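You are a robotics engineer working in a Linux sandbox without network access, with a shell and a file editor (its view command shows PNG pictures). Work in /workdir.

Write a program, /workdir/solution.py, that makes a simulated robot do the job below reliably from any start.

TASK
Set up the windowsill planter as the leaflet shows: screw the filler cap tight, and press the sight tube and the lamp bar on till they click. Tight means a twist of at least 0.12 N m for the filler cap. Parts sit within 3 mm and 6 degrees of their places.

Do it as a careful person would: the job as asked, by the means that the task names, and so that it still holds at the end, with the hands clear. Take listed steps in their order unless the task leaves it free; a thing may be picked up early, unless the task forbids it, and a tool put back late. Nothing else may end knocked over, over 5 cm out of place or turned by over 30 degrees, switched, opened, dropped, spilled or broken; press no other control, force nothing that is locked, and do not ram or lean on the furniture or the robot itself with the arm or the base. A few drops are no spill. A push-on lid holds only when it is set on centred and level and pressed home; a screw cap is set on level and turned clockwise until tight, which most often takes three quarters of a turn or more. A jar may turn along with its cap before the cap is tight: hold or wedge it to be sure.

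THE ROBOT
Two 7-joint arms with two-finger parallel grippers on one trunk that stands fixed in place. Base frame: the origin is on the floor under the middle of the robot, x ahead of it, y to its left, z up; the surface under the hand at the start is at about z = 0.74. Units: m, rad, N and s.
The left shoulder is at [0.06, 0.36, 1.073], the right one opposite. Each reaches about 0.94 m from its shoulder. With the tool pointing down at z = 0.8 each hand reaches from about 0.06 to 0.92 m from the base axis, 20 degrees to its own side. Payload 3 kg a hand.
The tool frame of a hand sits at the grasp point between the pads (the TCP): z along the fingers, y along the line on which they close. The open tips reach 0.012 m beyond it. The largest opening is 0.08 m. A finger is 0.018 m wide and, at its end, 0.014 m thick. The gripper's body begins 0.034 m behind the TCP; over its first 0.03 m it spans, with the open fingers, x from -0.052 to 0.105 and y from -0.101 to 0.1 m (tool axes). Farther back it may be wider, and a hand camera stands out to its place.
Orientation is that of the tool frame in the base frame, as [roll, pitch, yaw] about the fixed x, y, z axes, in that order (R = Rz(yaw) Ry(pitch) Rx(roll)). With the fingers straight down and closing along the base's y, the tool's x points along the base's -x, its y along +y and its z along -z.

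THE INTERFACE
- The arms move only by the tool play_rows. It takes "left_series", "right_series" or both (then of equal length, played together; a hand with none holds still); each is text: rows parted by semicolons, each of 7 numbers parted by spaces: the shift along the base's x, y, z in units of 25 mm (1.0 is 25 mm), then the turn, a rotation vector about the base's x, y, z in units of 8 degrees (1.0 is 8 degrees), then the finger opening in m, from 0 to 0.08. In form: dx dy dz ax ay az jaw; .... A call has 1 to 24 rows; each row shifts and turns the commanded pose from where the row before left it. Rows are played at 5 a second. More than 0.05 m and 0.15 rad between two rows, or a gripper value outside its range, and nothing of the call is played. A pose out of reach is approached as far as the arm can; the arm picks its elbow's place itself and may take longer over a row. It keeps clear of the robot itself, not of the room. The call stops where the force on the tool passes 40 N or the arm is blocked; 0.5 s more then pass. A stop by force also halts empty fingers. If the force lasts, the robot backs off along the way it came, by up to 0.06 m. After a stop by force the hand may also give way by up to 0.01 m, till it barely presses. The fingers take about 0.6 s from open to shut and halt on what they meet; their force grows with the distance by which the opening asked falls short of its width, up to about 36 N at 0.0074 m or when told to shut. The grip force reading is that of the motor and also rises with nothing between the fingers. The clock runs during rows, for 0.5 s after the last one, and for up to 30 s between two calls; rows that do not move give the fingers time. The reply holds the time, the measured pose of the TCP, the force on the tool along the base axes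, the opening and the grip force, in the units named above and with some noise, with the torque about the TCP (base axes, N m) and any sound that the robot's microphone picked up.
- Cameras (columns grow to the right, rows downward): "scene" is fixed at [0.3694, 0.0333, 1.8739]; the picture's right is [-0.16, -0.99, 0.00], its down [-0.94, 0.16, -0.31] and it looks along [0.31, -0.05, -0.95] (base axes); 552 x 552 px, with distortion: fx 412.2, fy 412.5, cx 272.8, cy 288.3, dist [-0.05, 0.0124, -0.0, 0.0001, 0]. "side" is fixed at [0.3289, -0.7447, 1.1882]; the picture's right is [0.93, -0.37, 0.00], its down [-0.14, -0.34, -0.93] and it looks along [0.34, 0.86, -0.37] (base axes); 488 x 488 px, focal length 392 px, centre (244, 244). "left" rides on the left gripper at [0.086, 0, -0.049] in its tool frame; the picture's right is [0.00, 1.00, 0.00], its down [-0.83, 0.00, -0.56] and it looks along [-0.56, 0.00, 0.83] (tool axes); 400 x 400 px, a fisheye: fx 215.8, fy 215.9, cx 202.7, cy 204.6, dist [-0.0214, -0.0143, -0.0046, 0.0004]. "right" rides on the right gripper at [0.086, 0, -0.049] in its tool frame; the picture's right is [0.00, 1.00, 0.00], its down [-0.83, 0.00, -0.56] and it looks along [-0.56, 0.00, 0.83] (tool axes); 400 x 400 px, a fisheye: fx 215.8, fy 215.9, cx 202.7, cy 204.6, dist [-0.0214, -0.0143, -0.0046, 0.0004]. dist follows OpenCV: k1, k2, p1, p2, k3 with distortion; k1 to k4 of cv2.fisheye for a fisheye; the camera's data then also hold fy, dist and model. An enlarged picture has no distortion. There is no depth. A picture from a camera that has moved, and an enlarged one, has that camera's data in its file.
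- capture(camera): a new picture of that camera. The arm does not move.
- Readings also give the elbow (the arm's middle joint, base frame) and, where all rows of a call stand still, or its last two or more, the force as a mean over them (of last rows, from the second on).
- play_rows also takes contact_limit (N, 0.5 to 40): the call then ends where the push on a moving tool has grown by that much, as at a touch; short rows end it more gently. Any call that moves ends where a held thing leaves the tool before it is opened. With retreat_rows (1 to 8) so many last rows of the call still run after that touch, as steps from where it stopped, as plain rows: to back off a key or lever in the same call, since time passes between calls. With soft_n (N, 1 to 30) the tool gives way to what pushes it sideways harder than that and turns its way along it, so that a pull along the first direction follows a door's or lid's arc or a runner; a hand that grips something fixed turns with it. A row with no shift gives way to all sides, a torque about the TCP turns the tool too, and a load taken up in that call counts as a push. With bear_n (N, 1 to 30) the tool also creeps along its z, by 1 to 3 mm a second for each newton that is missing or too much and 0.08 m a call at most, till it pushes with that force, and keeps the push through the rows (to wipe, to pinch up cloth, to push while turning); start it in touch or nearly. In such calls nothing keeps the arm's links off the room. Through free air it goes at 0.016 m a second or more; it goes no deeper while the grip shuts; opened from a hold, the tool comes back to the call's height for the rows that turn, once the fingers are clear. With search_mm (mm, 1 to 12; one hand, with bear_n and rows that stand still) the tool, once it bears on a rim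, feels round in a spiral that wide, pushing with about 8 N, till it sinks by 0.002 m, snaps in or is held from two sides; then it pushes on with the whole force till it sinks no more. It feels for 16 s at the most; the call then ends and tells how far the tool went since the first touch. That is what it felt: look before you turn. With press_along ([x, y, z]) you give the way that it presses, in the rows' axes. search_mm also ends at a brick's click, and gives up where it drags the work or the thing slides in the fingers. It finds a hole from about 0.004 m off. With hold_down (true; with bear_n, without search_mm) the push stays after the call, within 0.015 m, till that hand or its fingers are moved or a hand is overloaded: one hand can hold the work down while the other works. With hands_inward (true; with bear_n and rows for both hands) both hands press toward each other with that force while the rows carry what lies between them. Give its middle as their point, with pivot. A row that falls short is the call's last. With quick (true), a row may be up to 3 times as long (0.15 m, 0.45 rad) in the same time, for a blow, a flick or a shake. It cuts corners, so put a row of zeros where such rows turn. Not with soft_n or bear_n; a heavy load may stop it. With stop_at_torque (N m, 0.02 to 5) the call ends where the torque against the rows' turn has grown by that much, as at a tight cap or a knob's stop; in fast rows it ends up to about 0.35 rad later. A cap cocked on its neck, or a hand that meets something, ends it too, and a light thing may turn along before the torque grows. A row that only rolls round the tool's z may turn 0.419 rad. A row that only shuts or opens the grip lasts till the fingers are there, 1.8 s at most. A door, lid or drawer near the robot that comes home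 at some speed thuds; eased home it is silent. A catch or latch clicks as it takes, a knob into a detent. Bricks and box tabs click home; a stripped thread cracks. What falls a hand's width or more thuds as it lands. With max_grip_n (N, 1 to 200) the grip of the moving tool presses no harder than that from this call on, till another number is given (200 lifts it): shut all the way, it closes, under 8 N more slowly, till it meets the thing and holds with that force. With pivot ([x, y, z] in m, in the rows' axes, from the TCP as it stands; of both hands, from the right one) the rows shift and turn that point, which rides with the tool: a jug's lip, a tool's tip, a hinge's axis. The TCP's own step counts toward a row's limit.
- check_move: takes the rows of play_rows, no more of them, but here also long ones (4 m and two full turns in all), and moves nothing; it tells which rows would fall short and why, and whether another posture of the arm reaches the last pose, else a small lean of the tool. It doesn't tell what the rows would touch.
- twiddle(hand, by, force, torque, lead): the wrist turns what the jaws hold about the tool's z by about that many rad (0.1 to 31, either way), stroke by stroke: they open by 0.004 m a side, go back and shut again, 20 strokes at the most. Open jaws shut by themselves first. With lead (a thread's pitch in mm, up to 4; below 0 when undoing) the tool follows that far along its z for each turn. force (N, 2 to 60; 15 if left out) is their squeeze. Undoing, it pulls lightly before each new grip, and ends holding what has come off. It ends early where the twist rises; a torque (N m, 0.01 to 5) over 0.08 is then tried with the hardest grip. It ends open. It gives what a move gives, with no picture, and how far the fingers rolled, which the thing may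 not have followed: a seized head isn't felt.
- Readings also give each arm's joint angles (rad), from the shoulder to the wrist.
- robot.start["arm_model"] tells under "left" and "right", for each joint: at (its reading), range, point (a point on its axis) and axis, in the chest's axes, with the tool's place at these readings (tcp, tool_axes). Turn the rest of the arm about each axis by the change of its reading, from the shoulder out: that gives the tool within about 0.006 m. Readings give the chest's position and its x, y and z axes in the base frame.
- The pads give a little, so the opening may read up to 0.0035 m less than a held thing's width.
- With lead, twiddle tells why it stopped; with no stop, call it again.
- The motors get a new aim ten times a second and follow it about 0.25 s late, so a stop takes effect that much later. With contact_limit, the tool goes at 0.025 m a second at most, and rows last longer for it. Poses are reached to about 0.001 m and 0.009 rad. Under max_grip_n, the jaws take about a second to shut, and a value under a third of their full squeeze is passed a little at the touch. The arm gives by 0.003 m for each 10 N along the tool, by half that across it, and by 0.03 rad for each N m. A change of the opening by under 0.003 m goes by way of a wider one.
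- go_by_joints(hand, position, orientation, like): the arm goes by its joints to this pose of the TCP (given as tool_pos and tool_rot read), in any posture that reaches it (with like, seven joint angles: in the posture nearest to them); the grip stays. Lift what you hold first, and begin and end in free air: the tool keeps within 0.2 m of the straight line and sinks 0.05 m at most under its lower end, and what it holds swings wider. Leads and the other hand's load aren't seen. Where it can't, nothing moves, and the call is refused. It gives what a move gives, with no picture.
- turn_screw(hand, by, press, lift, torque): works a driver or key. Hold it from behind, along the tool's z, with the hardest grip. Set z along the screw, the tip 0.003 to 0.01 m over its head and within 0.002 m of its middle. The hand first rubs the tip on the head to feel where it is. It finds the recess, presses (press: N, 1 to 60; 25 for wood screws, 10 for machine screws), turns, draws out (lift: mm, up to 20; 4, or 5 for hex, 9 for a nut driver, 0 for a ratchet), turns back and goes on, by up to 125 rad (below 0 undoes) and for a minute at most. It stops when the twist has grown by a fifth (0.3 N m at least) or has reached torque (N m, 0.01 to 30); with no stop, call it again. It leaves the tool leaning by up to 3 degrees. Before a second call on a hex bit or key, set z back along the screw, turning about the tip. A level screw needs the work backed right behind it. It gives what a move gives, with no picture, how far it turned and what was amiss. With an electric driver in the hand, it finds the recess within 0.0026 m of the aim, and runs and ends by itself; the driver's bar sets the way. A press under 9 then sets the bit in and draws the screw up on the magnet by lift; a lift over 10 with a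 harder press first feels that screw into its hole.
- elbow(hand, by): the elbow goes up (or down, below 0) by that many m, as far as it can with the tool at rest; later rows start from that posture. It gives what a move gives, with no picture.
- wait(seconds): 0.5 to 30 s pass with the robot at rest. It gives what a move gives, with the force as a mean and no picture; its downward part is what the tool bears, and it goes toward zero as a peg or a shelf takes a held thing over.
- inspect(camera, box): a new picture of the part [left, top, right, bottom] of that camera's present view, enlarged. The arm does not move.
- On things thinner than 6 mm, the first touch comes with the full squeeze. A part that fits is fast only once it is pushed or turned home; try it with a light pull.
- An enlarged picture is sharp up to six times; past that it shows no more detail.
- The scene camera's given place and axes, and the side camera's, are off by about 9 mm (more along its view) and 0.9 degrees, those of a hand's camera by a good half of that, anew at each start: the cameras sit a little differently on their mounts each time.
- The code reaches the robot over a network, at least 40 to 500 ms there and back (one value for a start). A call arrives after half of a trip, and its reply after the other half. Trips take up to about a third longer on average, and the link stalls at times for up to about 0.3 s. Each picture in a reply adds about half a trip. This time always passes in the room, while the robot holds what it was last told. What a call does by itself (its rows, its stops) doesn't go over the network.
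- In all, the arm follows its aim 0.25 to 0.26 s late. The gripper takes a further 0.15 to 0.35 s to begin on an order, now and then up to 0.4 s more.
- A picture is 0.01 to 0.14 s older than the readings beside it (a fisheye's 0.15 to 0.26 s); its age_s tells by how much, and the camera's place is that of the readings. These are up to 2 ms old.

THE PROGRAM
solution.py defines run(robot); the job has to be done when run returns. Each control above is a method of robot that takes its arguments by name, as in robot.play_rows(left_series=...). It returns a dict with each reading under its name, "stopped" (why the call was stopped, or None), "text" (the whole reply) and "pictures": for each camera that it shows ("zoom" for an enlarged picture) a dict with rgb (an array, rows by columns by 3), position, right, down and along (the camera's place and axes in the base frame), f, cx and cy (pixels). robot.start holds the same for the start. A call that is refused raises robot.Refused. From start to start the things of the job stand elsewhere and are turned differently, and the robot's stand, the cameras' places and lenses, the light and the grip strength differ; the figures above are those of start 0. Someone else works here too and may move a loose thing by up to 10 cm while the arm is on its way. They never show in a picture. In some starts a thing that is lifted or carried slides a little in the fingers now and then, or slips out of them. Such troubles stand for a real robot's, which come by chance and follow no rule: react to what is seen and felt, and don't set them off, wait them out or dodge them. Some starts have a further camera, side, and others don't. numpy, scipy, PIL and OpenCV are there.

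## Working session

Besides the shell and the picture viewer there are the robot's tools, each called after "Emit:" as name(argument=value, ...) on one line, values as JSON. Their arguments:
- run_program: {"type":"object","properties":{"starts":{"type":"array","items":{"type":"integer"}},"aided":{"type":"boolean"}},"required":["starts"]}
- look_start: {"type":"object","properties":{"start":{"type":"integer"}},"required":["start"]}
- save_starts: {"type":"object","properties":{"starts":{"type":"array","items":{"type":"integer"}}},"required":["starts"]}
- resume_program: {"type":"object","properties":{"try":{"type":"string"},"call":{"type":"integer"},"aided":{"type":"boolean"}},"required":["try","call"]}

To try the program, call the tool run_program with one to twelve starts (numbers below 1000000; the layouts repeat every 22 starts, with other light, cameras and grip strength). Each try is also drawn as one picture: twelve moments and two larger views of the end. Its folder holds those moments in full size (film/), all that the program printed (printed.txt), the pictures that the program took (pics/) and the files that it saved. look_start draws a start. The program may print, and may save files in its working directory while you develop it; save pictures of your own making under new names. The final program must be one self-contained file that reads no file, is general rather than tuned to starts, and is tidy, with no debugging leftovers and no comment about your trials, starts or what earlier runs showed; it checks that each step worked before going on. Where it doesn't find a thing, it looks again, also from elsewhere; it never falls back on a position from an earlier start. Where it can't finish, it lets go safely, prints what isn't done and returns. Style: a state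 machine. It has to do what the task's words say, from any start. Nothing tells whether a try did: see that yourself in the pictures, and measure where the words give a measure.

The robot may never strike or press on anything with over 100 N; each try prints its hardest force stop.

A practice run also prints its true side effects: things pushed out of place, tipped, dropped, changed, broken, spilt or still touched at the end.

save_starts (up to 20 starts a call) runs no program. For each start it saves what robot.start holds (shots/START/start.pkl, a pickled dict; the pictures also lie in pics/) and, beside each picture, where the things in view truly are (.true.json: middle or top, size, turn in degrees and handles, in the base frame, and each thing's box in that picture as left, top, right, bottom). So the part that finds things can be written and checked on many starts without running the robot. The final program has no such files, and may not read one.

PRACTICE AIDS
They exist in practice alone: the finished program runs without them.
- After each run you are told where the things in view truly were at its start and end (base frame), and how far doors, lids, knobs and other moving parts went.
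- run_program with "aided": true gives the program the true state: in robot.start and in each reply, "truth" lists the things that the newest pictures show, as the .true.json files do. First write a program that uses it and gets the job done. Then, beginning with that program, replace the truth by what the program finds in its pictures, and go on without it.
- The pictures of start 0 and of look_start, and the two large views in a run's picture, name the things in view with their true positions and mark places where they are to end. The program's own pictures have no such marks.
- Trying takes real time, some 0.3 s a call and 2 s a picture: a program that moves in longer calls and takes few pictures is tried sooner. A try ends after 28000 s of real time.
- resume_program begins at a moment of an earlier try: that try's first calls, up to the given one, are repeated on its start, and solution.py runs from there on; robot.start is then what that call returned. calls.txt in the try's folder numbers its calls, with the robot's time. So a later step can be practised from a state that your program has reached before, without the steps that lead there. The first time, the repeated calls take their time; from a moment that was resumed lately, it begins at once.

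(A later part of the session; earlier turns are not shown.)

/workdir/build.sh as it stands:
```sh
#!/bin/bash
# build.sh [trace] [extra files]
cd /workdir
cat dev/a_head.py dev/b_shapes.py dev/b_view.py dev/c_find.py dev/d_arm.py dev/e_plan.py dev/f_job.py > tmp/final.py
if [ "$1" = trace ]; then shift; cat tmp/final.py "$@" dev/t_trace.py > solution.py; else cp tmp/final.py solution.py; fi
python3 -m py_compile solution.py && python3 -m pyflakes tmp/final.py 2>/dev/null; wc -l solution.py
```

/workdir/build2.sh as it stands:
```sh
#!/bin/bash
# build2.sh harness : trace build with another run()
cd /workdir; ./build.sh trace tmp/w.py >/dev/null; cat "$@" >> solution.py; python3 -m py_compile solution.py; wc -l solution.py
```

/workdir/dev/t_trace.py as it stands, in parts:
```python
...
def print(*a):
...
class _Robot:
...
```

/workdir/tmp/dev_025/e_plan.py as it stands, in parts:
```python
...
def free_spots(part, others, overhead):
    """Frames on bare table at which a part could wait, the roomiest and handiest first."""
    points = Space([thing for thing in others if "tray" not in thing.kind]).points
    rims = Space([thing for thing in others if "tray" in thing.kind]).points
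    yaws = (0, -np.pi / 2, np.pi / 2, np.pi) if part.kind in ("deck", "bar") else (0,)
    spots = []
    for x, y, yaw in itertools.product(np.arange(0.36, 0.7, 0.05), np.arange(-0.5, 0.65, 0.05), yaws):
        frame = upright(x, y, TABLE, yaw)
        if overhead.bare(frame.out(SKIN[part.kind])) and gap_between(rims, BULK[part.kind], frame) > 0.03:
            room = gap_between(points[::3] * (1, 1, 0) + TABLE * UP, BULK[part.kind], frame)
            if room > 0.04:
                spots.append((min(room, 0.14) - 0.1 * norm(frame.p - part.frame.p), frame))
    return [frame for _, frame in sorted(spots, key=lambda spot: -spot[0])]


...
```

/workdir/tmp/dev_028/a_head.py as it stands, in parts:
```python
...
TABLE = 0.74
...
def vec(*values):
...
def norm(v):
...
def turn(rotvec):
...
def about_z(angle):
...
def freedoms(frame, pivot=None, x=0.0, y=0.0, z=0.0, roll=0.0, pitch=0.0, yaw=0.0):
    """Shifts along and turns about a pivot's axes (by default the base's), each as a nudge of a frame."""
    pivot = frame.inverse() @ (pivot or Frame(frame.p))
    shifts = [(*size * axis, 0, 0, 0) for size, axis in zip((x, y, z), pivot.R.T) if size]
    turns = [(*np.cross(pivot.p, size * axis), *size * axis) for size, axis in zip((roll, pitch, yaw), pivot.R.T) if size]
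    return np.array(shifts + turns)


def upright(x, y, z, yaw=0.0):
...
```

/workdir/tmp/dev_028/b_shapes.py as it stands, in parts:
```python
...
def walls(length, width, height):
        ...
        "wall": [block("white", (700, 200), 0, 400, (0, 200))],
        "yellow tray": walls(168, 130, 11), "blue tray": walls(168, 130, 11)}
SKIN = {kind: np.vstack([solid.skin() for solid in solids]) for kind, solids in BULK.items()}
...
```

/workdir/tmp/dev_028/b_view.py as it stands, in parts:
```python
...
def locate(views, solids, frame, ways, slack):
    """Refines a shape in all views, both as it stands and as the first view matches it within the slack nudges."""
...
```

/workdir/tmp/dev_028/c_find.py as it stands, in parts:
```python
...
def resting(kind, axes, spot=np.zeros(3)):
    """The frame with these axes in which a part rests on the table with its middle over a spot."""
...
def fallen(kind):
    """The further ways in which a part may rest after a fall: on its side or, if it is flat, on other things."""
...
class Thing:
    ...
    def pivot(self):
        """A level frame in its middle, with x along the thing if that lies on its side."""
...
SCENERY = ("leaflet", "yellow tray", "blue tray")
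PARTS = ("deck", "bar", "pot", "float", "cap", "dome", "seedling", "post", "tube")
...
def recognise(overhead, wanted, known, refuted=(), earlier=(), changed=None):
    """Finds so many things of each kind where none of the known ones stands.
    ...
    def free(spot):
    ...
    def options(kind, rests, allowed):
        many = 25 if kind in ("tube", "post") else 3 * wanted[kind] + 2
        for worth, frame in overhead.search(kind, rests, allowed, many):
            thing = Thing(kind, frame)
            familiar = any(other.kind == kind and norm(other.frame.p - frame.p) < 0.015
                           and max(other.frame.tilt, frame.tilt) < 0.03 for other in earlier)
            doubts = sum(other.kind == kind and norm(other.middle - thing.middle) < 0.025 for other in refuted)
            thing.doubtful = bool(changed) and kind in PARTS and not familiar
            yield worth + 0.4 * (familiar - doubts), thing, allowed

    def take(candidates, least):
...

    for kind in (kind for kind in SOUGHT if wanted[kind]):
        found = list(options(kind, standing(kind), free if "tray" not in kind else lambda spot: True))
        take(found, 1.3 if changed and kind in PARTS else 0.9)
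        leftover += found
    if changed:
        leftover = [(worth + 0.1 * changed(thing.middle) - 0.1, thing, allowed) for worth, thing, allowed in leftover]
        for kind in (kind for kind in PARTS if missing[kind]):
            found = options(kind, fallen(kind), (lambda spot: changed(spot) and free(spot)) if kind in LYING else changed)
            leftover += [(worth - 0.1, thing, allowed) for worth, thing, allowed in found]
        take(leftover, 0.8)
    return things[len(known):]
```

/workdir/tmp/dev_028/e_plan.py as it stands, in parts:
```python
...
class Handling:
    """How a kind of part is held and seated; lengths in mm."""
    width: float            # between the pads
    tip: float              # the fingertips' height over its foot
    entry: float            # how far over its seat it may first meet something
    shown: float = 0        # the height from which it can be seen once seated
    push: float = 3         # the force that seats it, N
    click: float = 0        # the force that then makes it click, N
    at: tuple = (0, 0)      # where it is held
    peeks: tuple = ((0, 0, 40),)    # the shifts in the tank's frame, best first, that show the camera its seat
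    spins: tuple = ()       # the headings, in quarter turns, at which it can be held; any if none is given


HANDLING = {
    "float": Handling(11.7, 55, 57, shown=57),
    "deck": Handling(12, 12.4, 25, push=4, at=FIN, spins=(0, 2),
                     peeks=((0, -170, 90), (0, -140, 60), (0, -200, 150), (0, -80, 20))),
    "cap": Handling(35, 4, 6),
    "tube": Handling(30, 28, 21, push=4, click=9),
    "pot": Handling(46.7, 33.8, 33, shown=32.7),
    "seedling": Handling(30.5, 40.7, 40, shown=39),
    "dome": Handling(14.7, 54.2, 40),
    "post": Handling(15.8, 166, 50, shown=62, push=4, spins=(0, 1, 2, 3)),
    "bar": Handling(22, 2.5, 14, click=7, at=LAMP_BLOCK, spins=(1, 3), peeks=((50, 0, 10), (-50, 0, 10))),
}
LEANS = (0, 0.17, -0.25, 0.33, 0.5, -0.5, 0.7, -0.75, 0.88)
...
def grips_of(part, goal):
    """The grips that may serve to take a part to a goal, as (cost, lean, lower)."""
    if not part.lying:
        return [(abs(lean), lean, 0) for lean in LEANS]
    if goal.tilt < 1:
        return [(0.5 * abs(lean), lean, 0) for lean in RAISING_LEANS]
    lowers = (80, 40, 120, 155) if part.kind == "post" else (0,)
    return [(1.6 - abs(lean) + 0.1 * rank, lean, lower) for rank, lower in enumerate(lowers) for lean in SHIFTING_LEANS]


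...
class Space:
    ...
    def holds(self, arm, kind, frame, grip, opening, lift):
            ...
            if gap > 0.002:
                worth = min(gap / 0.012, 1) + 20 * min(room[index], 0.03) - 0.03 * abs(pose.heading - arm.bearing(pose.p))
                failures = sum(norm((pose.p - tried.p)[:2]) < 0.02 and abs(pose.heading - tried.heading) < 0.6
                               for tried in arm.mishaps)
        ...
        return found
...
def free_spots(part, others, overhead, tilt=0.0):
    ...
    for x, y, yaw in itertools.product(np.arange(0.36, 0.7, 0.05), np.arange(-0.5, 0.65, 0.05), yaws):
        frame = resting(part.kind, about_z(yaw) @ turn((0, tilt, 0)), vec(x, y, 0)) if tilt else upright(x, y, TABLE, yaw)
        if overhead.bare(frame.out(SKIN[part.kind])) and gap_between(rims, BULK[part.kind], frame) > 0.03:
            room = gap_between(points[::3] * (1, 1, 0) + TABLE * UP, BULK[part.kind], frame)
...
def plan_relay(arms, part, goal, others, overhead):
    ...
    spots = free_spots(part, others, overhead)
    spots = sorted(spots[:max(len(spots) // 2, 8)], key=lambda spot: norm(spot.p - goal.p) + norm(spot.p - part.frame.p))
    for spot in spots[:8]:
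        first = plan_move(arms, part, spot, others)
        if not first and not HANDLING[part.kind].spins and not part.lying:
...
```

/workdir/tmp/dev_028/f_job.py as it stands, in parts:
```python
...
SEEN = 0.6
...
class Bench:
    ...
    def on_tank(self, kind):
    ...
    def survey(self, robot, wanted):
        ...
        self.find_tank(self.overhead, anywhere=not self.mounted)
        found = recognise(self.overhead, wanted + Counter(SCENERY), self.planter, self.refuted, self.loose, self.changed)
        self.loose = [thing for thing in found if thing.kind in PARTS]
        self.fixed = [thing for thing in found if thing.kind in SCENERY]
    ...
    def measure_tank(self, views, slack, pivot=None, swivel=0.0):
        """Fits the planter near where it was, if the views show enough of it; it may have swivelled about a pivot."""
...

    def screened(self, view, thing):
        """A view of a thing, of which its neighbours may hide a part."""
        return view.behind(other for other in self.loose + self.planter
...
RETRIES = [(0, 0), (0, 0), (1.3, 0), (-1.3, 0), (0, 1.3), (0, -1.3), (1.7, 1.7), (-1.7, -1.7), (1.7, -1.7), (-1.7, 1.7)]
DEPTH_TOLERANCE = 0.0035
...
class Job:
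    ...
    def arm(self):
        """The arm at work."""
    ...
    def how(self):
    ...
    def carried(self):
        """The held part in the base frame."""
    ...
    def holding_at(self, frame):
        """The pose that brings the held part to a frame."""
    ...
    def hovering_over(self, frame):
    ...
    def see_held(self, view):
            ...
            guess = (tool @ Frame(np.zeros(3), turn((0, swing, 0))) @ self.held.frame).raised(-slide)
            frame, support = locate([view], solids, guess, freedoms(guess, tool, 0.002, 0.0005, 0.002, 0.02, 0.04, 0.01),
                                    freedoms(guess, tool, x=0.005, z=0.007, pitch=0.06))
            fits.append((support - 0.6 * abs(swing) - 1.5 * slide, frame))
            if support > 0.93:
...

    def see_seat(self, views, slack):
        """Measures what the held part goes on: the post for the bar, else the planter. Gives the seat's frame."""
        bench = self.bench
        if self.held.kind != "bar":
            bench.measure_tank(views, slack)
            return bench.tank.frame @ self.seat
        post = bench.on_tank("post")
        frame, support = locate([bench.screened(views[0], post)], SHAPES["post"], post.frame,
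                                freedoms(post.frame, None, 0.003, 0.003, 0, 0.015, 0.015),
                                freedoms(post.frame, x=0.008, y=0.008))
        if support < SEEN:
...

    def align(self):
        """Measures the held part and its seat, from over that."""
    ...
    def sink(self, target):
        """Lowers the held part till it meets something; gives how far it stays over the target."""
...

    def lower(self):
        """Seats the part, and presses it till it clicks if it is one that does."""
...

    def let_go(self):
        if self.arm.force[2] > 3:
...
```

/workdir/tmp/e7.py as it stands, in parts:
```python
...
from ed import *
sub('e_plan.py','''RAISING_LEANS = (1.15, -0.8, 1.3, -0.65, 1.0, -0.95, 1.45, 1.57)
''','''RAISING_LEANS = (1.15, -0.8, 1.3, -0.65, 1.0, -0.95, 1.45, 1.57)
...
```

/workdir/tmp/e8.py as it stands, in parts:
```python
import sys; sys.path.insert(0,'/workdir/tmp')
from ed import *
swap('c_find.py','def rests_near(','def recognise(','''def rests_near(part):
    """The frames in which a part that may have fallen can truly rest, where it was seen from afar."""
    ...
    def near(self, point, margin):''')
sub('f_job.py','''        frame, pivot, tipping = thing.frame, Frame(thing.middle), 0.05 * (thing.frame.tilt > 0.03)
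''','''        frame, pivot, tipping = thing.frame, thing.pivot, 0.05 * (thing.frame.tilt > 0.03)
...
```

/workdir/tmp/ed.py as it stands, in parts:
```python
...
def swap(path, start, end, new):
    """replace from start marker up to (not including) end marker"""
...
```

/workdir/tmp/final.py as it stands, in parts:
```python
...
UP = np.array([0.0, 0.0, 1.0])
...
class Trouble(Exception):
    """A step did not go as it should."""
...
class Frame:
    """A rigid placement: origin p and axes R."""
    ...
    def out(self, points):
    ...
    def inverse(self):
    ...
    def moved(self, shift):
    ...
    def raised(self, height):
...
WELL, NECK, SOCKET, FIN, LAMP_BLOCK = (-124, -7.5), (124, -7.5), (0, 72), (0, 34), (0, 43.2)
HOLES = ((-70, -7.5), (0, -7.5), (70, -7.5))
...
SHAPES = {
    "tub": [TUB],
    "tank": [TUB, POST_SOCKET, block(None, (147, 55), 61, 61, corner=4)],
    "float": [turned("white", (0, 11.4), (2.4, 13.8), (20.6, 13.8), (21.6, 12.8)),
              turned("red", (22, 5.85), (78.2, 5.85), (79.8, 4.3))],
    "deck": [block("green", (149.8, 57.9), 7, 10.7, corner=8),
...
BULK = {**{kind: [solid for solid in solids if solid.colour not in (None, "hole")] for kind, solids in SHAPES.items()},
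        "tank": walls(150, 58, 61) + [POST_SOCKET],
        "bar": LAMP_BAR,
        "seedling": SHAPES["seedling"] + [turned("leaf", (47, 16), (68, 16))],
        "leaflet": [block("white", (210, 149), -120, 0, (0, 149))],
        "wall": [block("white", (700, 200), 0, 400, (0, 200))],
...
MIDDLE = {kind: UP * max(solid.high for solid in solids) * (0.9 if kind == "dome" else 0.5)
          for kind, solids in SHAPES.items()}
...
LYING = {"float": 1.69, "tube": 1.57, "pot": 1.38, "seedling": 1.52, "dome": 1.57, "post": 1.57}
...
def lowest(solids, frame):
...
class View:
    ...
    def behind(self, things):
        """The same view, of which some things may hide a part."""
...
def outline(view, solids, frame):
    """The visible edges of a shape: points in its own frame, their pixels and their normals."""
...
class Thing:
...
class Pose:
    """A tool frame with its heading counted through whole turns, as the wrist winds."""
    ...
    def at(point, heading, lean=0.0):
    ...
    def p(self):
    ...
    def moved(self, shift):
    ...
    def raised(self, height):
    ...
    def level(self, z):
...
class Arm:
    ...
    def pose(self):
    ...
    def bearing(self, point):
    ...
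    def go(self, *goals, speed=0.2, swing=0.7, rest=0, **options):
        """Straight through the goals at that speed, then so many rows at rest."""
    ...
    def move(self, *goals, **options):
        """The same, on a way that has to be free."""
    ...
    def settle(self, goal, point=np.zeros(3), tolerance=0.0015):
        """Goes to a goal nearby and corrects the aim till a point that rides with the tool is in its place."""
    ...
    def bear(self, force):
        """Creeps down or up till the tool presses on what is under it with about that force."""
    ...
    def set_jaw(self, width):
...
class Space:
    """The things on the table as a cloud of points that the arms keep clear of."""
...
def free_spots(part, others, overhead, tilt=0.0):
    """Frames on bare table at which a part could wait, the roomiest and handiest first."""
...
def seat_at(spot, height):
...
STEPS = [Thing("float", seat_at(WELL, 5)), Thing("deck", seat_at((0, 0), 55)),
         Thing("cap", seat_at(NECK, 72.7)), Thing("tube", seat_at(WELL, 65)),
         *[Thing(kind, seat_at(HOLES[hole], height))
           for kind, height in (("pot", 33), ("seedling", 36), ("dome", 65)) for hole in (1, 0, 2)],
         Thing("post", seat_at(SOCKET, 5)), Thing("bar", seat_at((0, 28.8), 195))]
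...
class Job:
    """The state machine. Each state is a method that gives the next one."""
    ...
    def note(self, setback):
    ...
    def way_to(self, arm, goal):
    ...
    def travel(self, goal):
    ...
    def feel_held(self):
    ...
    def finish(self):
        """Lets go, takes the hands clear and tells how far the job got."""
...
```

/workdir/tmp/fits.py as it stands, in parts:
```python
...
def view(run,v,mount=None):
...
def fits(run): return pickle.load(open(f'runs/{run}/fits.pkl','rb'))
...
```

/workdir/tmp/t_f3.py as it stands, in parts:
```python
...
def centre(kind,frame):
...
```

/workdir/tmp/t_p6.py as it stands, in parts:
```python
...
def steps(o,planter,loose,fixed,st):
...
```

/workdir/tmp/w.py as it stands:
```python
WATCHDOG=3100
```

```bash
cd /workdir; cat > tmp/e1.py <<'EOF'
import sys; sys.path.insert(0,'/workdir/tmp'); from ed import *
sub('c_find.py','''            thing.doubtful = bool(changed) and kind in PARTS and not familiar
            yield worth + 0.4 * (familiar - doubts), thing, allowed
''','''            like_wall = 3 * max(frame.p[0] - 0.9, 0) * (kind == "leaflet")
            thing.doubtful = bool(changed) and kind in PARTS and not familiar
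            yield worth + 0.4 * (familiar - doubts) - like_wall, thing, allowed
''')
sub('c_find.py','''            found = options(kind, fallen(kind), (lambda spot: changed(spot) and free(spot)) if kind in LYING else changed)
            leftover += [(worth - 0.1, thing, allowed) for worth, thing, allowed in found]
''','''            where = (lambda spot: changed(spot) and free(spot)) if kind in LYING else changed
            leftover += [(worth - 0.1, thing, where) for worth, thing, _ in options(kind, fallen(kind), where)]
''')
sub('a_head.py','''    turns = [(*np.cross(pivot.p, size * axis), *size * axis) for size, axis in zip((roll, pitch, yaw), pivot.R.T) if size]
''','''    turns = [(*np.cross(pivot.p, size * axis), *size * axis)
             for size, axis in zip((roll, pitch, yaw), pivot.R.T) if size]
''')
sub('e_plan.py','''    at: tuple = (0, 0)      # where it is held
''','''    at: tuple = (0, 0)      # where it is held
    higher: float = 0       # how much higher it can be held where a tray's rim is in the fingertips' way
    on: str = "tank"        # what is measured to find its seat
''')
sub('e_plan.py','''"cap": Handling(35, 4, 6),''','''"cap": Handling(35, 4, 6, higher=6),''')
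sub('e_plan.py','''"seedling": Handling(30.5, 40.7, 40, shown=39),
    "dome": Handling(14.7, 54.2, 40),''','''"seedling": Handling(30.5, 40.7, 40, shown=39, on="pot"),
    "dome": Handling(14.7, 54.2, 40, on="pot"),''')
sub('e_plan.py','''    "bar": Handling(22, 2.5, 14, click=7, at=LAMP_BLOCK, spins=(1, 3), peeks=((50, 0, 10), (-50, 0, 10))),''',
'''    "bar": Handling(22, 2.5, 14, click=7, at=LAMP_BLOCK, higher=7, on="post", spins=(1, 3),
                    peeks=((50, 0, 10), (-50, 0, 10))),''')
sub('e_plan.py','''        return [(abs(lean), lean, 0) for lean in LEANS]
''','''        return [(abs(lean) + 0.1 * up, lean, -up) for up in sorted({0, HANDLING[part.kind].higher}) for lean in LEANS]
''')
sub('e_plan.py','''                worth = min(gap / 0.012, 1) + 20 * min(room[index], 0.03) - 0.03 * abs(pose.heading - arm.bearing(pose.p))
''','''                winding = abs(pose.heading - arm.bearing(pose.p))
                worth = min(gap / 0.012, 1) + 20 * min(room[index], 0.03) - 0.03 * winding
''')
sub('e_plan.py','''        frame = resting(part.kind, about_z(yaw) @ turn((0, tilt, 0)), vec(x, y, 0)) if tilt else upright(x, y, TABLE, yaw)
''','''        frame = upright(x, y, TABLE, yaw)
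        if tilt:
            frame = resting(part.kind, frame.R @ turn((0, tilt, 0)), frame.p)
''')
sub('e_plan.py','''    spots = sorted(spots[:max(len(spots) // 2, 8)], key=lambda spot: norm(spot.p - goal.p) + norm(spot.p - part.frame.p))
    for spot in spots[:8]:
''','''    roomy = spots[:max(len(spots) // 2, 8)]
    for spot in sorted(roomy, key=lambda spot: norm(spot.p - goal.p) + norm(spot.p - part.frame.p))[:8]:
''')
sub('f_job.py','''        found = recognise(self.overhead, wanted + Counter(SCENERY), self.planter, self.refuted, self.loose, self.changed)
''','''        wanted = wanted + Counter(SCENERY)
        found = recognise(self.overhead, wanted, self.planter, self.refuted, self.loose, self.changed)
''')
sub('f_job.py','''            frame, support = locate([view], solids, guess, freedoms(guess, tool, 0.002, 0.0005, 0.002, 0.02, 0.04, 0.01),
                                    freedoms(guess, tool, x=0.005, z=0.007, pitch=0.06))
''','''            ways = freedoms(guess, tool, 0.002, 0.0005, 0.002, 0.02, 0.04, 0.01)
            frame, support = locate([view], solids, guess, ways, freedoms(guess, tool, x=0.005, z=0.007, pitch=0.06))
''')
EOF
python3 tmp/e1.py; grep -n "def behind" -A8 dev/b_view.py; grep -n "^def locate" -A22 dev/b_view.py
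```

```text
61:    def behind(self, things):
62-        """The same view, of which some things may hide a part."""
63-        view = copy.copy(self)
64-        view.screens = self.screens + [(solid, thing.frame) for thing in things for solid in BULK[thing.kind]]
65-        return view
66-
67-    def without(self, colour):
68-        """The same view with all shades of one colour made alike, so that shadows on it have no edges."""
69-        view, colour = copy.copy(self), unit(colour)
240:def locate(views, solids, frame, ways, slack):
241-    """Refines a shape in all views, both as it stands and as the first view matches it within the slack nudges."""
242-    near, far = (refine(views, solids, guess, ways) for guess in (frame, match(views[0], solids, frame, slack)[0]))
243-    return far if far[1] > near[1] + 0.02 else near
```

```bash
cd /workdir; cat > tmp/t_s2.py <<'EOF'
from fits import *
rows=[]
for d in sorted(glob.glob('runs/02[58]_*')):
    run=os.path.basename(d)
    if not os.path.exists(d+'/fits.pkl'): continue
    F=fits(run)
    for a,b in zip(F,F[1:]):
        if a['who']=='see_held' and a['kind'] in('seedling','dome') and b['who']=='measure_tank' and len(b['views'])==2:
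            wide,close=[view(run,v) for v in b['views']]
            tank=Frame(*b['out']); tank=upright(*tank.p[:2],TABLE,tank.yaw); held=Frame(*a['out'])
            hole=min(HOLES,key=lambda h:norm((tank.out(vec(*h,0)/1000)-held.p)[:2])); pot=tank@seat_at(hole,33)
            T=[t for t in close.truth+wide.truth if t['name']=='net pot' and norm((vec(*t['centre'])-pot.p)[:2])<.01]
            if not T: continue
            true=vec(*T[0]['centre'])[:2]
            # drop the pots from the screens
            for v in (wide,close): v.screens=[(s,f) for s,f in v.screens if not (s.colour=='dark' and s.high<0.044)]
            solids=SHAPES['pot'][1:]; r=[a['kind'],run,1000*norm(pot.p[:2]-true)]
            for V in ([close],[wide],[close,wide],[wide,close]):
                f,s=locate(V,solids,pot,freedoms(pot,None,.003,.003,.0005),freedoms(pot,x=.005,y=.005))
                r.append((s,sum(len(outline(v,solids,f)[0]) for v in V),1000*norm(f.p[:2]-true)))
            rows.append(r)
for kind in('seedling','dome'):
    R=[r for r in rows if r[0]==kind]; print(kind,len(R),'tank',np.percentile([r[2] for r in R],[50,80,95,100]))
    for i,name in enumerate(('close','wide','close+wide','wide+close')):
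        A=np.array([r[3+i] for r in R]); print('  ',name,'sup',np.percentile(A[:,0],[0,10,50]),'n',np.percentile(A[:,1],[0,10,50]),'err',np.percentile(A[:,2],[50,80,95,100]),'bad',A[A[:,2]>1.7].tolist().__len__(),[tuple(np.round(x,2).tolist()) for x in A[A[:,2]>1.7]][:5])
EOF
cd tmp; export OMP_NUM_THREADS=1; timeout 560 python3 t_s2.py
```

```text
seedling 60 tank [1.02 1.29 2.11 3.89]
   close sup [0.76 0.92 0.97] n [ 89.  112.9 151.5] err [0.49 0.75 1.04 1.56] bad 0 []
   wide sup [0.5  0.62 0.83] n [ 76.   91.3 111. ] err [0.74 1.29 3.87 6.28] bad 8 [(0.54, 97.0, 4.22), (0.55, 117.0, 3.34), (0.79, 76.0, 2.79), (0.52, 93.0, 4.24), (0.5, 102.0, 6.28)]
   close+wide sup [0.75 0.8  0.91] n [185.  214.8 261. ] err [0.58 0.84 1.15 1.47] bad 0 []
   wide+close sup [0.75 0.8  0.91] n [185.  214.8 261. ] err [0.58 0.84 1.15 1.47] bad 0 []
dome 65 tank [1.   1.63 4.66 5.15]
   close sup [0.   0.86 0.97] n [  0.  102.8 112. ] err [0.65 0.88 1.25 5.27] bad 1 [(0.83, 127.0, 5.27)]
   wide sup [0.   0.76 0.97] n [ 0.  60.4 66. ] err [0.94 1.31 1.66 2.52] bad 2 [(0.76, 66.0, 2.52), (1.0, 67.0, 1.9)]
   close+wide sup [0.   0.82 0.96] n [  0.  165.4 179. ] err [0.68 0.96 1.29 1.47] bad 0 []
   wide+close sup [0.   0.82 0.96] n [  0.  165.4 179. ] err [0.68 0.96 1.29 1.47] bad 0 []
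```

```bash
cd /workdir; cat > tmp/e2.py <<'EOF'
import sys; sys.path.insert(0,'/workdir/tmp'); from ed import *
sub('f_job.py','''    def screened(self, view, thing):
''','''    def centred_on_pot(self, views, seat):
        """A seat shifted with the rim of the pot there, if the views show that well."""
        pots = [part.frame for part in self.mounted if part.kind == "pot"]
        pot, rim = min(pots, key=lambda frame: norm(frame.p - seat.p)), SHAPES["pot"][1:]
        views = [view.behind(part for part in self.mounted if HANDLING[part.kind].on == "pot") for view in views]
        frame, support = locate(views, rim, pot, freedoms(pot, x=0.003, y=0.003, z=0.0005),
                                freedoms(pot, x=0.005, y=0.005))
        plain = support > SEEN + 0.1 and len(outline(views[-1], rim, frame)[0]) > 60
        return seat.moved((frame.p - pot.p) * (1, 1, 0)) if plain else seat

    def leaning_with_post(self, view, seat):
        """A seat on the post, moved as the post leans in its socket."""
        post = self.on_tank("post")
        frame, support = locate([self.screened(view, post)], SHAPES["post"], post.frame,
                                freedoms(post.frame, x=0.003, y=0.003, roll=0.015, pitch=0.015),
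                                freedoms(post.frame, x=0.008, y=0.008))
        if support < SEEN:
            raise Trouble("the post is not seen in its socket")
        return frame @ post.frame.inverse() @ seat

    def screened(self, view, thing):
''')
swap('f_job.py','    def see_seat(self, views, slack):','    def align(self):','''    def see_seat(self, views, slack):
        """Measures what the held part goes on. Gives the seat's frame."""
        bench = self.bench
        if self.how.on == "post":
            return bench.leaning_with_post(views[0], bench.tank.frame @ self.seat)
        bench.measure_tank(views, slack)
        seat = bench.tank.frame @ self.seat
        return bench.centred_on_pot(views, seat) if self.how.on == "pot" else seat

''')
swap('f_job.py','    def lower(self):','    def let_go(self):','''    def centre(self, target):
        """Brings a part that has play in its seat to the middle of that."""
        if norm((self.carried.frame.p - target.p)[:2]) > 0.001:
            self.arm.settle(self.holding_at(target).level(self.arm.pose.p[2] + 0.001), self.held.frame.p, 0.0009)

    def lower(self):
        """Seats the part, and presses it till it clicks if it is one that does."""
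        arm, target = self.arm, self.target.moved(vec(*RETRIES[self.attempt], 0) / 1000)
        arm.heard = ""
        short = self.sink(target)
        if self.how.click and short < 2 * DEPTH_TOLERANCE:
            arm.bear(self.how.click)
        seated = "snap" in arm.heard if self.how.click else short < DEPTH_TOLERANCE
        if seated and self.how.on == "pot":
            self.centre(target)
        if seated:
            return self.release
        self.attempt += 1
        arm.move(arm.aim.level(self.hovering_over(self.target).p[2]), speed=0.04)
        if self.attempt == len(RETRIES):
            raise Trouble(f"the {self.held.kind} does not go in")
        return self.align

''')
EOF
python3 tmp/e2.py; ./build.sh; awk 'length>120 {print FILENAME": "FNR": "length}' dev/[a-f]_*.py; cd tmp; export OMP_NUM_THREADS=1; (timeout 500 python3 t_p6.py 028_start92:1 | tail -1 &  timeout 500 python3 t_l1.py | grep leaflet; wait)
```

```text
1938 solution.py
[('leaflet', array([0.84, 0.14, 0.74])), ('yellow tray', array([0.66, 0.47, 0.74])), ('blue tray', array([ 0.66, -0.19,  0.74]))]
 NONE 16s
```

```bash
cd /workdir; python3 - <<'EOF'
import sys; sys.path.insert(0,'/workdir/tmp'); from ed import *
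sub('b_shapes.py','''"yellow tray": walls(168, 130, 11), "blue tray": walls(168, 130, 11)}''','''"yellow tray": walls(168, 130, 8.5), "blue tray": walls(168, 130, 8.5)}''')
EOF
./build.sh; cd tmp; export OMP_NUM_THREADS=1; (timeout 500 python3 t_p6.py 028_start92:1 | tail -1;  timeout 500 python3 t_plan.py 0 1 2 3 4 5 6 7 8 9 ) & timeout 550 python3 t_plan.py 10 11 12 13 14 15 16 17 18 19 20 21; wait
```

```text
1938 solution.py
10 7s 
 [cap l w2.6 h-0.0 lean-0.00 open49 -> h-0.5 lean-0.00 seat (0.58,0.03) t0] 1s
0 16s capL+0.33(1.9) seeL+0.33(2.6) posR+0.17(2.7)>0.46,-0.20 domR-0.75(1.9) barR(3.0)>0.46,-0.00
11 34s potL(3.2)>0.46,0.50 seeL(3.2)>0.46,-0.05 domR-0.25(2.7)>0.36,-0.25 domR(3.2)>0.36,0.10 seeL+0.33(2.5) posR-0.50(2.5) barR+0.50(2.5)
1 8s posR-0.50(2.7) barR+0.33(2.6)
12 5s potL+0.33(2.6)
2 6s 
13 5s capL+0.33(2.3)
3 5s potL+0.33(2.8)
4 5s seeR+0.33(2.2)
5 5s 
6 5s potL+0.33(2.7) seeL+0.50(2.2) domR+0.33(2.6) posR-0.50(2.7) barR+0.50(2.5)
7 5s 
14 27s DRAG[-18.   0.   0.] capL+0.17(2.4) seeL(2.6)>0.46,0.05 domR+0.70(2.0) posR-0.50(2.7) barR+0.50(2.5)
8 8s posR(2.9)>0.41,0.05 barR+0.33(2.5)
15 10s capL+0.17(2.2) posR(3.1)>0.41,-0.35 seeR+0.33(2.7)
16 6s potL+0.70(1.9)>0.41,0.20
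9 31s posR(2.9)>0.41,-0.30 seeR+0.88(1.7)
17 19s seeL+0.33(2.8)>0.46,0.30 capL+0.17(1.7) posR(2.8)>0.46,-0.30 domR-0.75(2.4) posR+0.33(2.8) barR+0.33(2.7)
18 5s domR-0.50(2.6)
19 7s posR(2.9)>0.41,-0.15 domR-0.50(2.5)
20 12s seeL+0.33(2.6) domL-0.50(2.7) posR+0.17(2.7)>0.46,-0.20 domR-0.75(2.4) barR+0.50(2.1)
21 10s posR(3.1)>0.41,-0.30
```

```bash
cd /workdir; cat > dev/t_lay.py <<'EOF'
# practice only: lays parts on their sides on bare table, to exercise the raising
def run(robot):
    robot = _Robot(robot); job = _T['job'] = Job(robot); bench = job.bench
    seed = int(1e4 * abs(robot.start['right_tool_pos'][0] + robot.start['left_tool_pos'][1])); rng = np.random.default_rng(seed)
    first = [STEPS[i] for i in (0, 1, 3, 4, 7, 10, 13)]
    job.steps = first + [s for s in STEPS if s not in first]
    dropped = {'deck', 'bar', 'cap'}
    def drop():
        arm = job.arm; kind = job.held.kind; dropped.add(kind)
        spots = free_spots(Thing('dome', job.plan.part.frame), bench.things, bench.overhead)[:12]
        tilt = dict(float=0.8, tube=0.95, pot=1.1, seedling=0.8, dome=1.25, post=0.45)[kind]
        for _ in range(60):
            spot = spots[rng.integers(len(spots))]
            goal = Pose.at(spot.p, arm.bearing(spot.p) + rng.uniform(-2.6, 2.6), tilt)
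            f = goal.frame @ job.held.frame
            goal = goal.moved((spot.p - f.out(MIDDLE[kind])) * (1, 1, 0) + UP * (TABLE + 0.008 - lowest(BULK[kind], f)))
            if Space(bench.things).free(arm, [goal, goal.raised(0.06)], 0.004, job.how.width + 14, job.held) and job.way_to(arm, goal): break
        else: log('NO DROP', kind); return
        job.travel(goal); arm.set_jaw(arm.width + 0.014); arm.go(arm.aim.raised(0.07), speed=0.1, rest=5); arm.set_jaw(0)
        T = robot.capture(camera='scene')['truth']
        log('DROPPED', kind, 'at', spot.p[:2] * 1000, [(np.round(t['centre'], 3).tolist(), t['tilt']) for t in T if t['name'].split()[-1] == kind])
        job.feel_held()
    state = job.survey
    try:
        for _ in range(300):
            try:
                if state == job.align and job.held.kind not in dropped: drop()
                state = state()
            except job.troubles as e: job.note(e); state = job.recover
            if job.setbacks > 2:
                log('GIVEN UP', job.steps[0].kind); lost = job.steps.pop(0); job.setbacks = 0
                if lost.kind in ('deck', 'post'): break
                if lost.kind == 'pot': job.steps = [s for s in job.steps if s not in first[4:6]]
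            if job.steps[0] not in first and state in (job.choose, job.survey): break
            if state is None: break
        job.finish()
    finally:
        pickle.dump(_T['fits'], open('fits.pkl', 'wb')); robot.capture(camera='scene'); log('END', robot.t, robot.n)
EOF
echo "WATCHDOG=2400" > tmp/w.py; ./build2.sh dev/t_lay.py; cp -r dev tmp/dev_029
```

```text
2084 solution.py
```

Emit:
run_program(starts=[2,5,7,10,3,92], aided=true)

```text
start 2: the program ran to its end; ended at 1142 s after 481 calls; force stops 0; side effects: none; picture: runs/029_start2/film.png
truly, at the start (base frame, m): planter tank middle [0.657, 0.085, 0.77], turned -90.0 degrees; level float middle [0.511, 0.165, 0.78], turned -166.0 degrees; planter deck middle [0.667, 0.463, 0.756], turned 0.0 degrees; net pot middle [0.412, 0.264, 0.761], turned 159.0 degrees; seedling middle [0.424, -0.092, 0.774], turned -166.0 degrees; seedling dome middle [0.459, -0.254, 0.772], turned 83.0 degrees; net pot middle [0.627, 0.319, 0.765], turned 167.0 degrees; seedling middle [0.417, -0.188, 0.774], turned 175.0 degrees; seedling dome middle [0.662, -0.147, 0.776], turned -90.0 degrees; net pot middle [0.781, 0.151, 0.761], turned 107.0 degrees; seedling middle [0.813, -0.162, 0.778], turned -92.0 degrees; seedling dome middle [0.788, 0.056, 0.772], turned -141.0 degrees; lamp post middle [0.787, -0.27, 0.845], turned -90.0 degrees; sight tube middle [0.51, 0.04, 0.765], turned 82.0 degrees; filler cap middle [0.556, 0.336, 0.752], turned -148.0 degrees; lamp bar middle [0.662, -0.296, 0.753], turned 0.0 degrees
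truly, at the end (base frame, m): planter tank middle [0.657, 0.085, 0.77], turned -90.0 degrees; level float middle [0.359, 0.601, 0.751], turned 14.0 degrees; planter deck middle [0.645, 0.085, 0.807], turned -90.0 degrees; net pot middle [0.638, 0.085, 0.794], turned 159.0 degrees; seedling middle [0.638, 0.085, 0.81], turned -136.0 degrees; seedling dome middle [0.638, 0.086, 0.837], turned 114.0 degrees; net pot middle [0.627, 0.319, 0.765], turned 167.0 degrees; seedling middle [0.42, 0.172, 0.755], turned -25.0 degrees; seedling dome middle [0.662, -0.147, 0.776], turned -90.0 degrees; net pot middle [0.409, 0.463, 0.761], turned -171.0 degrees; seedling middle [0.813, -0.162, 0.778], turned -92.0 degrees; seedling dome middle [0.32, 0.031, 0.768], turned -57.0 degrees; lamp post middle [0.716, 0.085, 0.846], turned 0.0 degrees; sight tube middle [0.636, 0.209, 0.83], turned -16.0 degrees; filler cap middle [0.556, 0.336, 0.752], turned -148.0 degrees; lamp bar middle [0.662, -0.296, 0.753], turned 0.0 degrees
Setback: the float has left the fingers
Setback: stopped in row 2 (left hand): the force on the tool changed by as much as was asked; the commanded pose now lies on the row's line, as far along as the tool got
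Setback: stopped in row 2 (left hand): the force on the tool changed by as much as was asked; the commanded pose now lies on the row's line, as far along as the tool got
Setback: the deck is not where it was
Setback: the tube has left the fingers
Setback: the pot has left the fingers
Setback: the seedling has left the fingers
Setback: the dome has left the fingers
Setback: the post has left the fingers
Not done: seat the cap, seat the pot, seat the pot, seat the seedling, seat the seedling, seat the dome, seat the dome, seat the bar, tighten the cap

start 5: the program ran to its end; ended at 1079 s after 470 calls; force stops 0; side effects: none; picture: runs/029_start5/film.png
truly, at the start (base frame, m): planter tank middle [0.464, 0.036, 0.77], turned 50.0 degrees; level float middle [0.681, 0.247, 0.784], turned -124.0 degrees; planter deck middle [0.667, 0.413, 0.756], turned 0.0 degrees; net pot middle [0.585, 0.31, 0.765], turned -90.0 degrees; seedling middle [0.442, -0.274, 0.774], turned -164.0 degrees; seedling dome middle [0.747, -0.031, 0.772], turned 78.0 degrees; net pot middle [0.67, 0.31, 0.765], turned -90.0 degrees; seedling middle [0.6, -0.256, 0.778], turned -91.0 degrees; seedling dome middle [0.657, -0.194, 0.776], turned -91.0 degrees; net pot middle [0.775, 0.282, 0.765], turned 37.0 degrees; seedling middle [0.683, -0.255, 0.778], turned -173.0 degrees; seedling dome middle [0.768, 0.108, 0.772], turned 130.0 degrees; lamp post middle [0.779, -0.321, 0.845], turned -91.0 degrees; sight tube middle [0.418, 0.255, 0.765], turned 111.0 degrees; filler cap middle [0.67, 0.062, 0.748], turned 120.0 degrees; lamp bar middle [0.653, -0.344, 0.753], turned -1.0 degrees
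truly, at the end (base frame, m): planter tank middle [0.465, 0.035, 0.77], turned 50.0 degrees; level float middle [0.4, -0.073, 0.785], turned -14.0 degrees; planter deck middle [0.475, 0.028, 0.807], turned 50.0 degrees; net pot middle [0.585, 0.31, 0.765], turned -90.0 degrees; seedling middle [0.361, 0.277, 0.755], turned -175.0 degrees; seedling dome middle [0.48, 0.022, 0.837], turned 88.0 degrees; net pot middle [0.481, 0.023, 0.794], turned -100.0 degrees; seedling middle [0.48, 0.023, 0.81], turned -121.0 degrees; seedling dome middle [0.657, -0.194, 0.776], turned -91.0 degrees; net pot middle [0.522, 0.546, 0.761], turned 81.0 degrees; seedling middle [0.683, -0.255, 0.778], turned -173.0 degrees; seedling dome middle [0.769, 0.108, 0.772], turned 131.0 degrees; lamp post middle [0.403, -0.307, 0.748], turned -154.0 degrees; sight tube middle [0.401, -0.072, 0.83], turned -161.0 degrees; filler cap middle [0.67, 0.062, 0.748], turned 120.0 degrees; lamp bar middle [0.653, -0.344, 0.753], turned -1.0 degrees
Setback: the float has left the fingers
Setback: the tube has left the fingers
Setback: the pot has left the fingers
Setback: the seedling has left the fingers
Setback: a pose was out of reach
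Setback: the post has left the fingers
Setback: no post is to be seen
Setback: stopped in row 2 (right hand): the held thing left the tool; the commanded pose is now the measured one
Not done: seat the cap, seat the pot, seat the pot, seat the seedling, seat the seedling, seat the dome, seat the dome, seat the bar, tighten the cap

start 7: the program ran to its end; ended at 992 s after 439 calls; force stops 1, the hardest at 40 N; side effects: none; picture: runs/029_start7/film.png
truly, at the start (base frame, m): planter tank middle [0.506, 0.078, 0.77], turned 125.0 degrees; level float middle [0.638, 0.36, 0.784], turned 149.0 degrees; planter deck middle [0.667, 0.463, 0.756], turned 0.0 degrees; net pot middle [0.539, 0.359, 0.765], turned -3.0 degrees; seedling middle [0.786, -0.052, 0.774], turned -126.0 degrees; seedling dome middle [0.593, -0.155, 0.776], turned 86.0 degrees; net pot middle [0.735, 0.3, 0.765], turned 154.0 degrees; seedling middle [0.61, -0.393, 0.774], turned 161.0 degrees; seedling dome middle [0.785, 0.093, 0.772], turned 128.0 degrees; net pot middle [0.805, 0.301, 0.765], turned 2.0 degrees; seedling middle [0.726, -0.166, 0.778], turned -35.0 degrees; seedling dome middle [0.704, 0.16, 0.772], turned 88.0 degrees; lamp post middle [0.787, -0.27, 0.845], turned -90.0 degrees; sight tube middle [0.466, 0.278, 0.765], turned 2.0 degrees; filler cap middle [0.773, 0.193, 0.748], turned 144.0 degrees; lamp bar middle [0.662, -0.296, 0.753], turned 0.0 degrees
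truly, at the end (base frame, m): planter tank middle [0.506, 0.078, 0.77], turned 125.0 degrees; level float middle [0.594, -0.013, 0.785], turned 9.0 degrees; planter deck middle [0.517, 0.086, 0.807], turned 125.0 degrees; net pot middle [0.357, 0.415, 0.761], turned 32.0 degrees; seedling middle [0.523, 0.089, 0.81], turned 129.0 degrees; seedling dome middle [0.593, -0.155, 0.776], turned 86.0 degrees; net pot middle [0.523, 0.09, 0.794], turned 169.0 degrees; seedling middle [0.382, -0.145, 0.755], turned 113.0 degrees; seedling dome middle [0.522, 0.089, 0.837], turned 123.0 degrees; net pot middle [0.805, 0.301, 0.765], turned 2.0 degrees; seedling middle [0.726, -0.166, 0.778], turned -35.0 degrees; seedling dome middle [0.705, 0.162, 0.772], turned 87.0 degrees; lamp post middle [0.458, 0.044, 0.846], turned 35.0 degrees; sight tube middle [0.594, -0.011, 0.83], turned -51.0 degrees; filler cap middle [0.773, 0.193, 0.748], turned 144.0 degrees; lamp bar middle [0.662, -0.296, 0.753], turned 0.0 degrees
Setback: the float has left the fingers
Setback: the tube has left the fingers
Setback: the pot has left the fingers
Setback: the seedling has left the fingers
Setback: stopped in row 24 (left hand): the force on the tool passed its limit at 40 N (the readings are from after the stop); the commanded pose is now the measured one
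Setback: the post has left the fingers
Not done: seat the cap, seat the pot, seat the pot, seat the seedling, seat the seedling, seat the dome, seat the dome, seat the bar, tighten the cap

start 10: the program did not end by itself; ended at 1684 s after 618 calls; force stops 0; side effects: none; picture: runs/029_start10/film.png
truly, at the start (base frame, m): planter tank middle [0.657, 0.035, 0.77], turned -90.0 degrees; level float middle [0.456, 0.217, 0.78], turned 55.0 degrees; planter deck middle [0.667, 0.413, 0.756], turned 0.0 degrees; net pot middle [0.484, 0.14, 0.761], turned -156.0 degrees; seedling middle [0.518, -0.093, 0.774], turned 131.0 degrees; seedling dome middle [0.424, -0.033, 0.772], turned 163.0 degrees; net pot middle [0.779, 0.124, 0.761], turned 76.0 degrees; seedling middle [0.806, -0.234, 0.778], turned -115.0 degrees; seedling dome middle [0.442, -0.256, 0.772], turned 49.0 degrees; net pot middle [0.784, 0.256, 0.765], turned -56.0 degrees; seedling middle [0.768, -0.005, 0.774], turned -134.0 degrees; seedling dome middle [0.788, -0.108, 0.772], turned -165.0 degrees; lamp post middle [0.787, -0.32, 0.845], turned -90.0 degrees; sight tube middle [0.492, 0.064, 0.765], turned 132.0 degrees; filler cap middle [0.548, 0.312, 0.752], turned 51.0 degrees; lamp bar middle [0.662, -0.346, 0.753], turned 0.0 degrees
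truly, at the end (base frame, m): planter tank middle [0.657, 0.035, 0.77], turned -90.0 degrees; level float middle [0.638, 0.159, 0.785], turned -140.0 degrees; planter deck middle [0.644, 0.034, 0.807], turned -90.0 degrees; net pot middle [0.36, 0.1, 0.761], turned -146.0 degrees; seedling middle [0.518, -0.093, 0.774], turned 131.0 degrees; seedling dome middle [0.424, -0.033, 0.772], turned 163.0 degrees; net pot middle [0.36, -0.45, 0.761], turned -144.0 degrees; seedling middle [0.806, -0.234, 0.778], turned -115.0 degrees; seedling dome middle [0.442, -0.256, 0.772], turned 49.0 degrees; net pot middle [0.784, 0.256, 0.765], turned -56.0 degrees; seedling middle [0.768, -0.005, 0.774], turned -134.0 degrees; seedling dome middle [0.788, -0.108, 0.772], turned -165.0 degrees; lamp post middle [0.787, -0.32, 0.845], turned -90.0 degrees; sight tube middle [0.416, 0.401, 0.755], turned 97.0 degrees; filler cap middle [0.41, 0.249, 0.748], turned 45.0 degrees; lamp bar middle [0.662, -0.346, 0.753], turned 0.0 degrees
Setback: the float has left the fingers
Setback: stopped in row 2 (right hand): the force on the tool changed by as much as was asked; the commanded pose now lies on the row's line, as far along as the tool got
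Setback: the tube has left the fingers
Setback: the tube does not go in

start 3: the program ran to its end; ended at 1350 s after 566 calls; force stops 0; side effects: none; picture: runs/029_start3/film.png
truly, at the start (base frame, m): planter tank middle [0.659, 0.047, 0.77], turned -89.0 degrees; level float middle [0.507, 0.184, 0.78], turned -93.0 degrees; planter deck middle [0.648, 0.441, 0.756], turned 3.0 degrees; net pot middle [0.59, 0.278, 0.765], turned -105.0 degrees; seedling middle [0.574, -0.176, 0.778], turned 169.0 degrees; seedling dome middle [0.791, 0.011, 0.772], turned 80.0 degrees; net pot middle [0.806, 0.088, 0.761], turned -91.0 degrees; seedling middle [0.34, -0.224, 0.774], turned 72.0 degrees; seedling dome middle [0.495, -0.03, 0.772], turned -108.0 degrees; net pot middle [0.732, 0.309, 0.765], turned 97.0 degrees; seedling middle [0.487, -0.142, 0.774], turned 52.0 degrees; seedling dome middle [0.784, -0.074, 0.772], turned 156.0 degrees; lamp post middle [0.787, -0.32, 0.845], turned -90.0 degrees; sight tube middle [0.463, 0.138, 0.765], turned 91.0 degrees; filler cap middle [0.787, 0.19, 0.748], turned -112.0 degrees; lamp bar middle [0.662, -0.346, 0.753], turned 0.0 degrees
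truly, at the end (base frame, m): planter tank middle [0.658, 0.047, 0.77], turned -88.0 degrees; level float middle [0.41, -0.508, 0.751], turned -84.0 degrees; planter deck middle [0.646, 0.048, 0.807], turned -88.0 degrees; net pot middle [0.59, 0.278, 0.765], turned -105.0 degrees; seedling middle [0.574, -0.176, 0.778], turned 169.0 degrees; seedling dome middle [0.791, 0.011, 0.772], turned 80.0 degrees; net pot middle [0.418, 0.409, 0.761], turned 165.0 degrees; seedling middle [0.379, -0.283, 0.755], turned 141.0 degrees; seedling dome middle [0.639, 0.048, 0.837], turned -96.0 degrees; net pot middle [0.639, 0.048, 0.794], turned 88.0 degrees; seedling middle [0.639, 0.048, 0.81], turned 44.0 degrees; seedling dome middle [0.421, 0.127, 0.768], turned -127.0 degrees; lamp post middle [0.717, 0.049, 0.846], turned -88.0 degrees; sight tube middle [0.635, 0.171, 0.83], turned -10.0 degrees; filler cap middle [0.787, 0.19, 0.748], turned -112.0 degrees; lamp bar middle [0.662, -0.346, 0.753], turned 0.0 degrees
Setback: the float has left the fingers
Setback: stopped in row 2 (right hand): the force on the tool changed by as much as was asked; the commanded pose now lies on the row's line, as far along as the tool got
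Setback: stopped in row 2 (right hand): the force on the tool changed by as much as was asked; the commanded pose now lies on the row's line, as far along as the tool got
Setback: the tube has left the fingers
Setback: the pot has left the fingers
Setback: the seedling has left the fingers
Setback: the dome has left the fingers
Setback: the post has left the fingers
Not done: seat the cap, seat the pot, seat the pot, seat the seedling, seat the seedling, seat the dome, seat the dome, seat the bar, tighten the cap

start 92: the program did not end by itself; ended at 1669 s after 570 calls; force stops 0; side effects: none; picture: runs/029_start92/film.png
truly, at the start (base frame, m): planter tank middle [0.513, 0.139, 0.77], turned -48.0 degrees; level float middle [0.765, 0.421, 0.784], turned 112.0 degrees; planter deck middle [0.667, 0.513, 0.756], turned 0.0 degrees; net pot middle [0.557, 0.388, 0.765], turned -126.0 degrees; seedling middle [0.817, -0.178, 0.778], turned -143.0 degrees; seedling dome middle [0.437, -0.164, 0.772], turned -136.0 degrees; net pot middle [0.67, 0.41, 0.765], turned -90.0 degrees; seedling middle [0.535, -0.136, 0.778], turned 4.0 degrees; seedling dome middle [0.766, 0.128, 0.772], turned -83.0 degrees; net pot middle [0.761, 0.243, 0.761], turned 24.0 degrees; seedling middle [0.741, 0.06, 0.774], turned -70.0 degrees; seedling dome middle [0.643, -0.127, 0.776], turned -124.0 degrees; lamp post middle [0.787, -0.22, 0.845], turned -90.0 degrees; sight tube middle [0.627, 0.357, 0.769], turned -90.0 degrees; filler cap middle [0.803, 0.359, 0.752], turned -20.0 degrees; lamp bar middle [0.662, -0.246, 0.753], turned 0.0 degrees
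truly, at the end (base frame, m): planter tank middle [0.513, 0.139, 0.77], turned -47.0 degrees; level float middle [0.414, 0.216, 0.785], turned -38.0 degrees; planter deck middle [0.503, 0.13, 0.807], turned -47.0 degrees; net pot middle [0.361, -0.002, 0.761], turned -174.0 degrees; seedling middle [0.817, -0.178, 0.778], turned -143.0 degrees; seedling dome middle [0.437, -0.164, 0.772], turned -136.0 degrees; net pot middle [0.67, 0.41, 0.765], turned -90.0 degrees; seedling middle [0.535, -0.136, 0.778], turned 4.0 degrees; seedling dome middle [0.766, 0.128, 0.772], turned -83.0 degrees; net pot middle [0.761, 0.243, 0.761], turned 24.0 degrees; seedling middle [0.741, 0.06, 0.774], turned -70.0 degrees; seedling dome middle [0.643, -0.127, 0.776], turned -124.0 degrees; lamp post middle [0.787, -0.22, 0.845], turned -90.0 degrees; sight tube middle [0.356, 0.498, 0.755], turned -164.0 degrees; filler cap middle [0.803, 0.359, 0.752], turned -20.0 degrees; lamp bar middle [0.662, -0.246, 0.753], turned 0.0 degrees
Setback: the float has left the fingers
Setback: the tube has left the fingers
Setback: the tube does not go in
```

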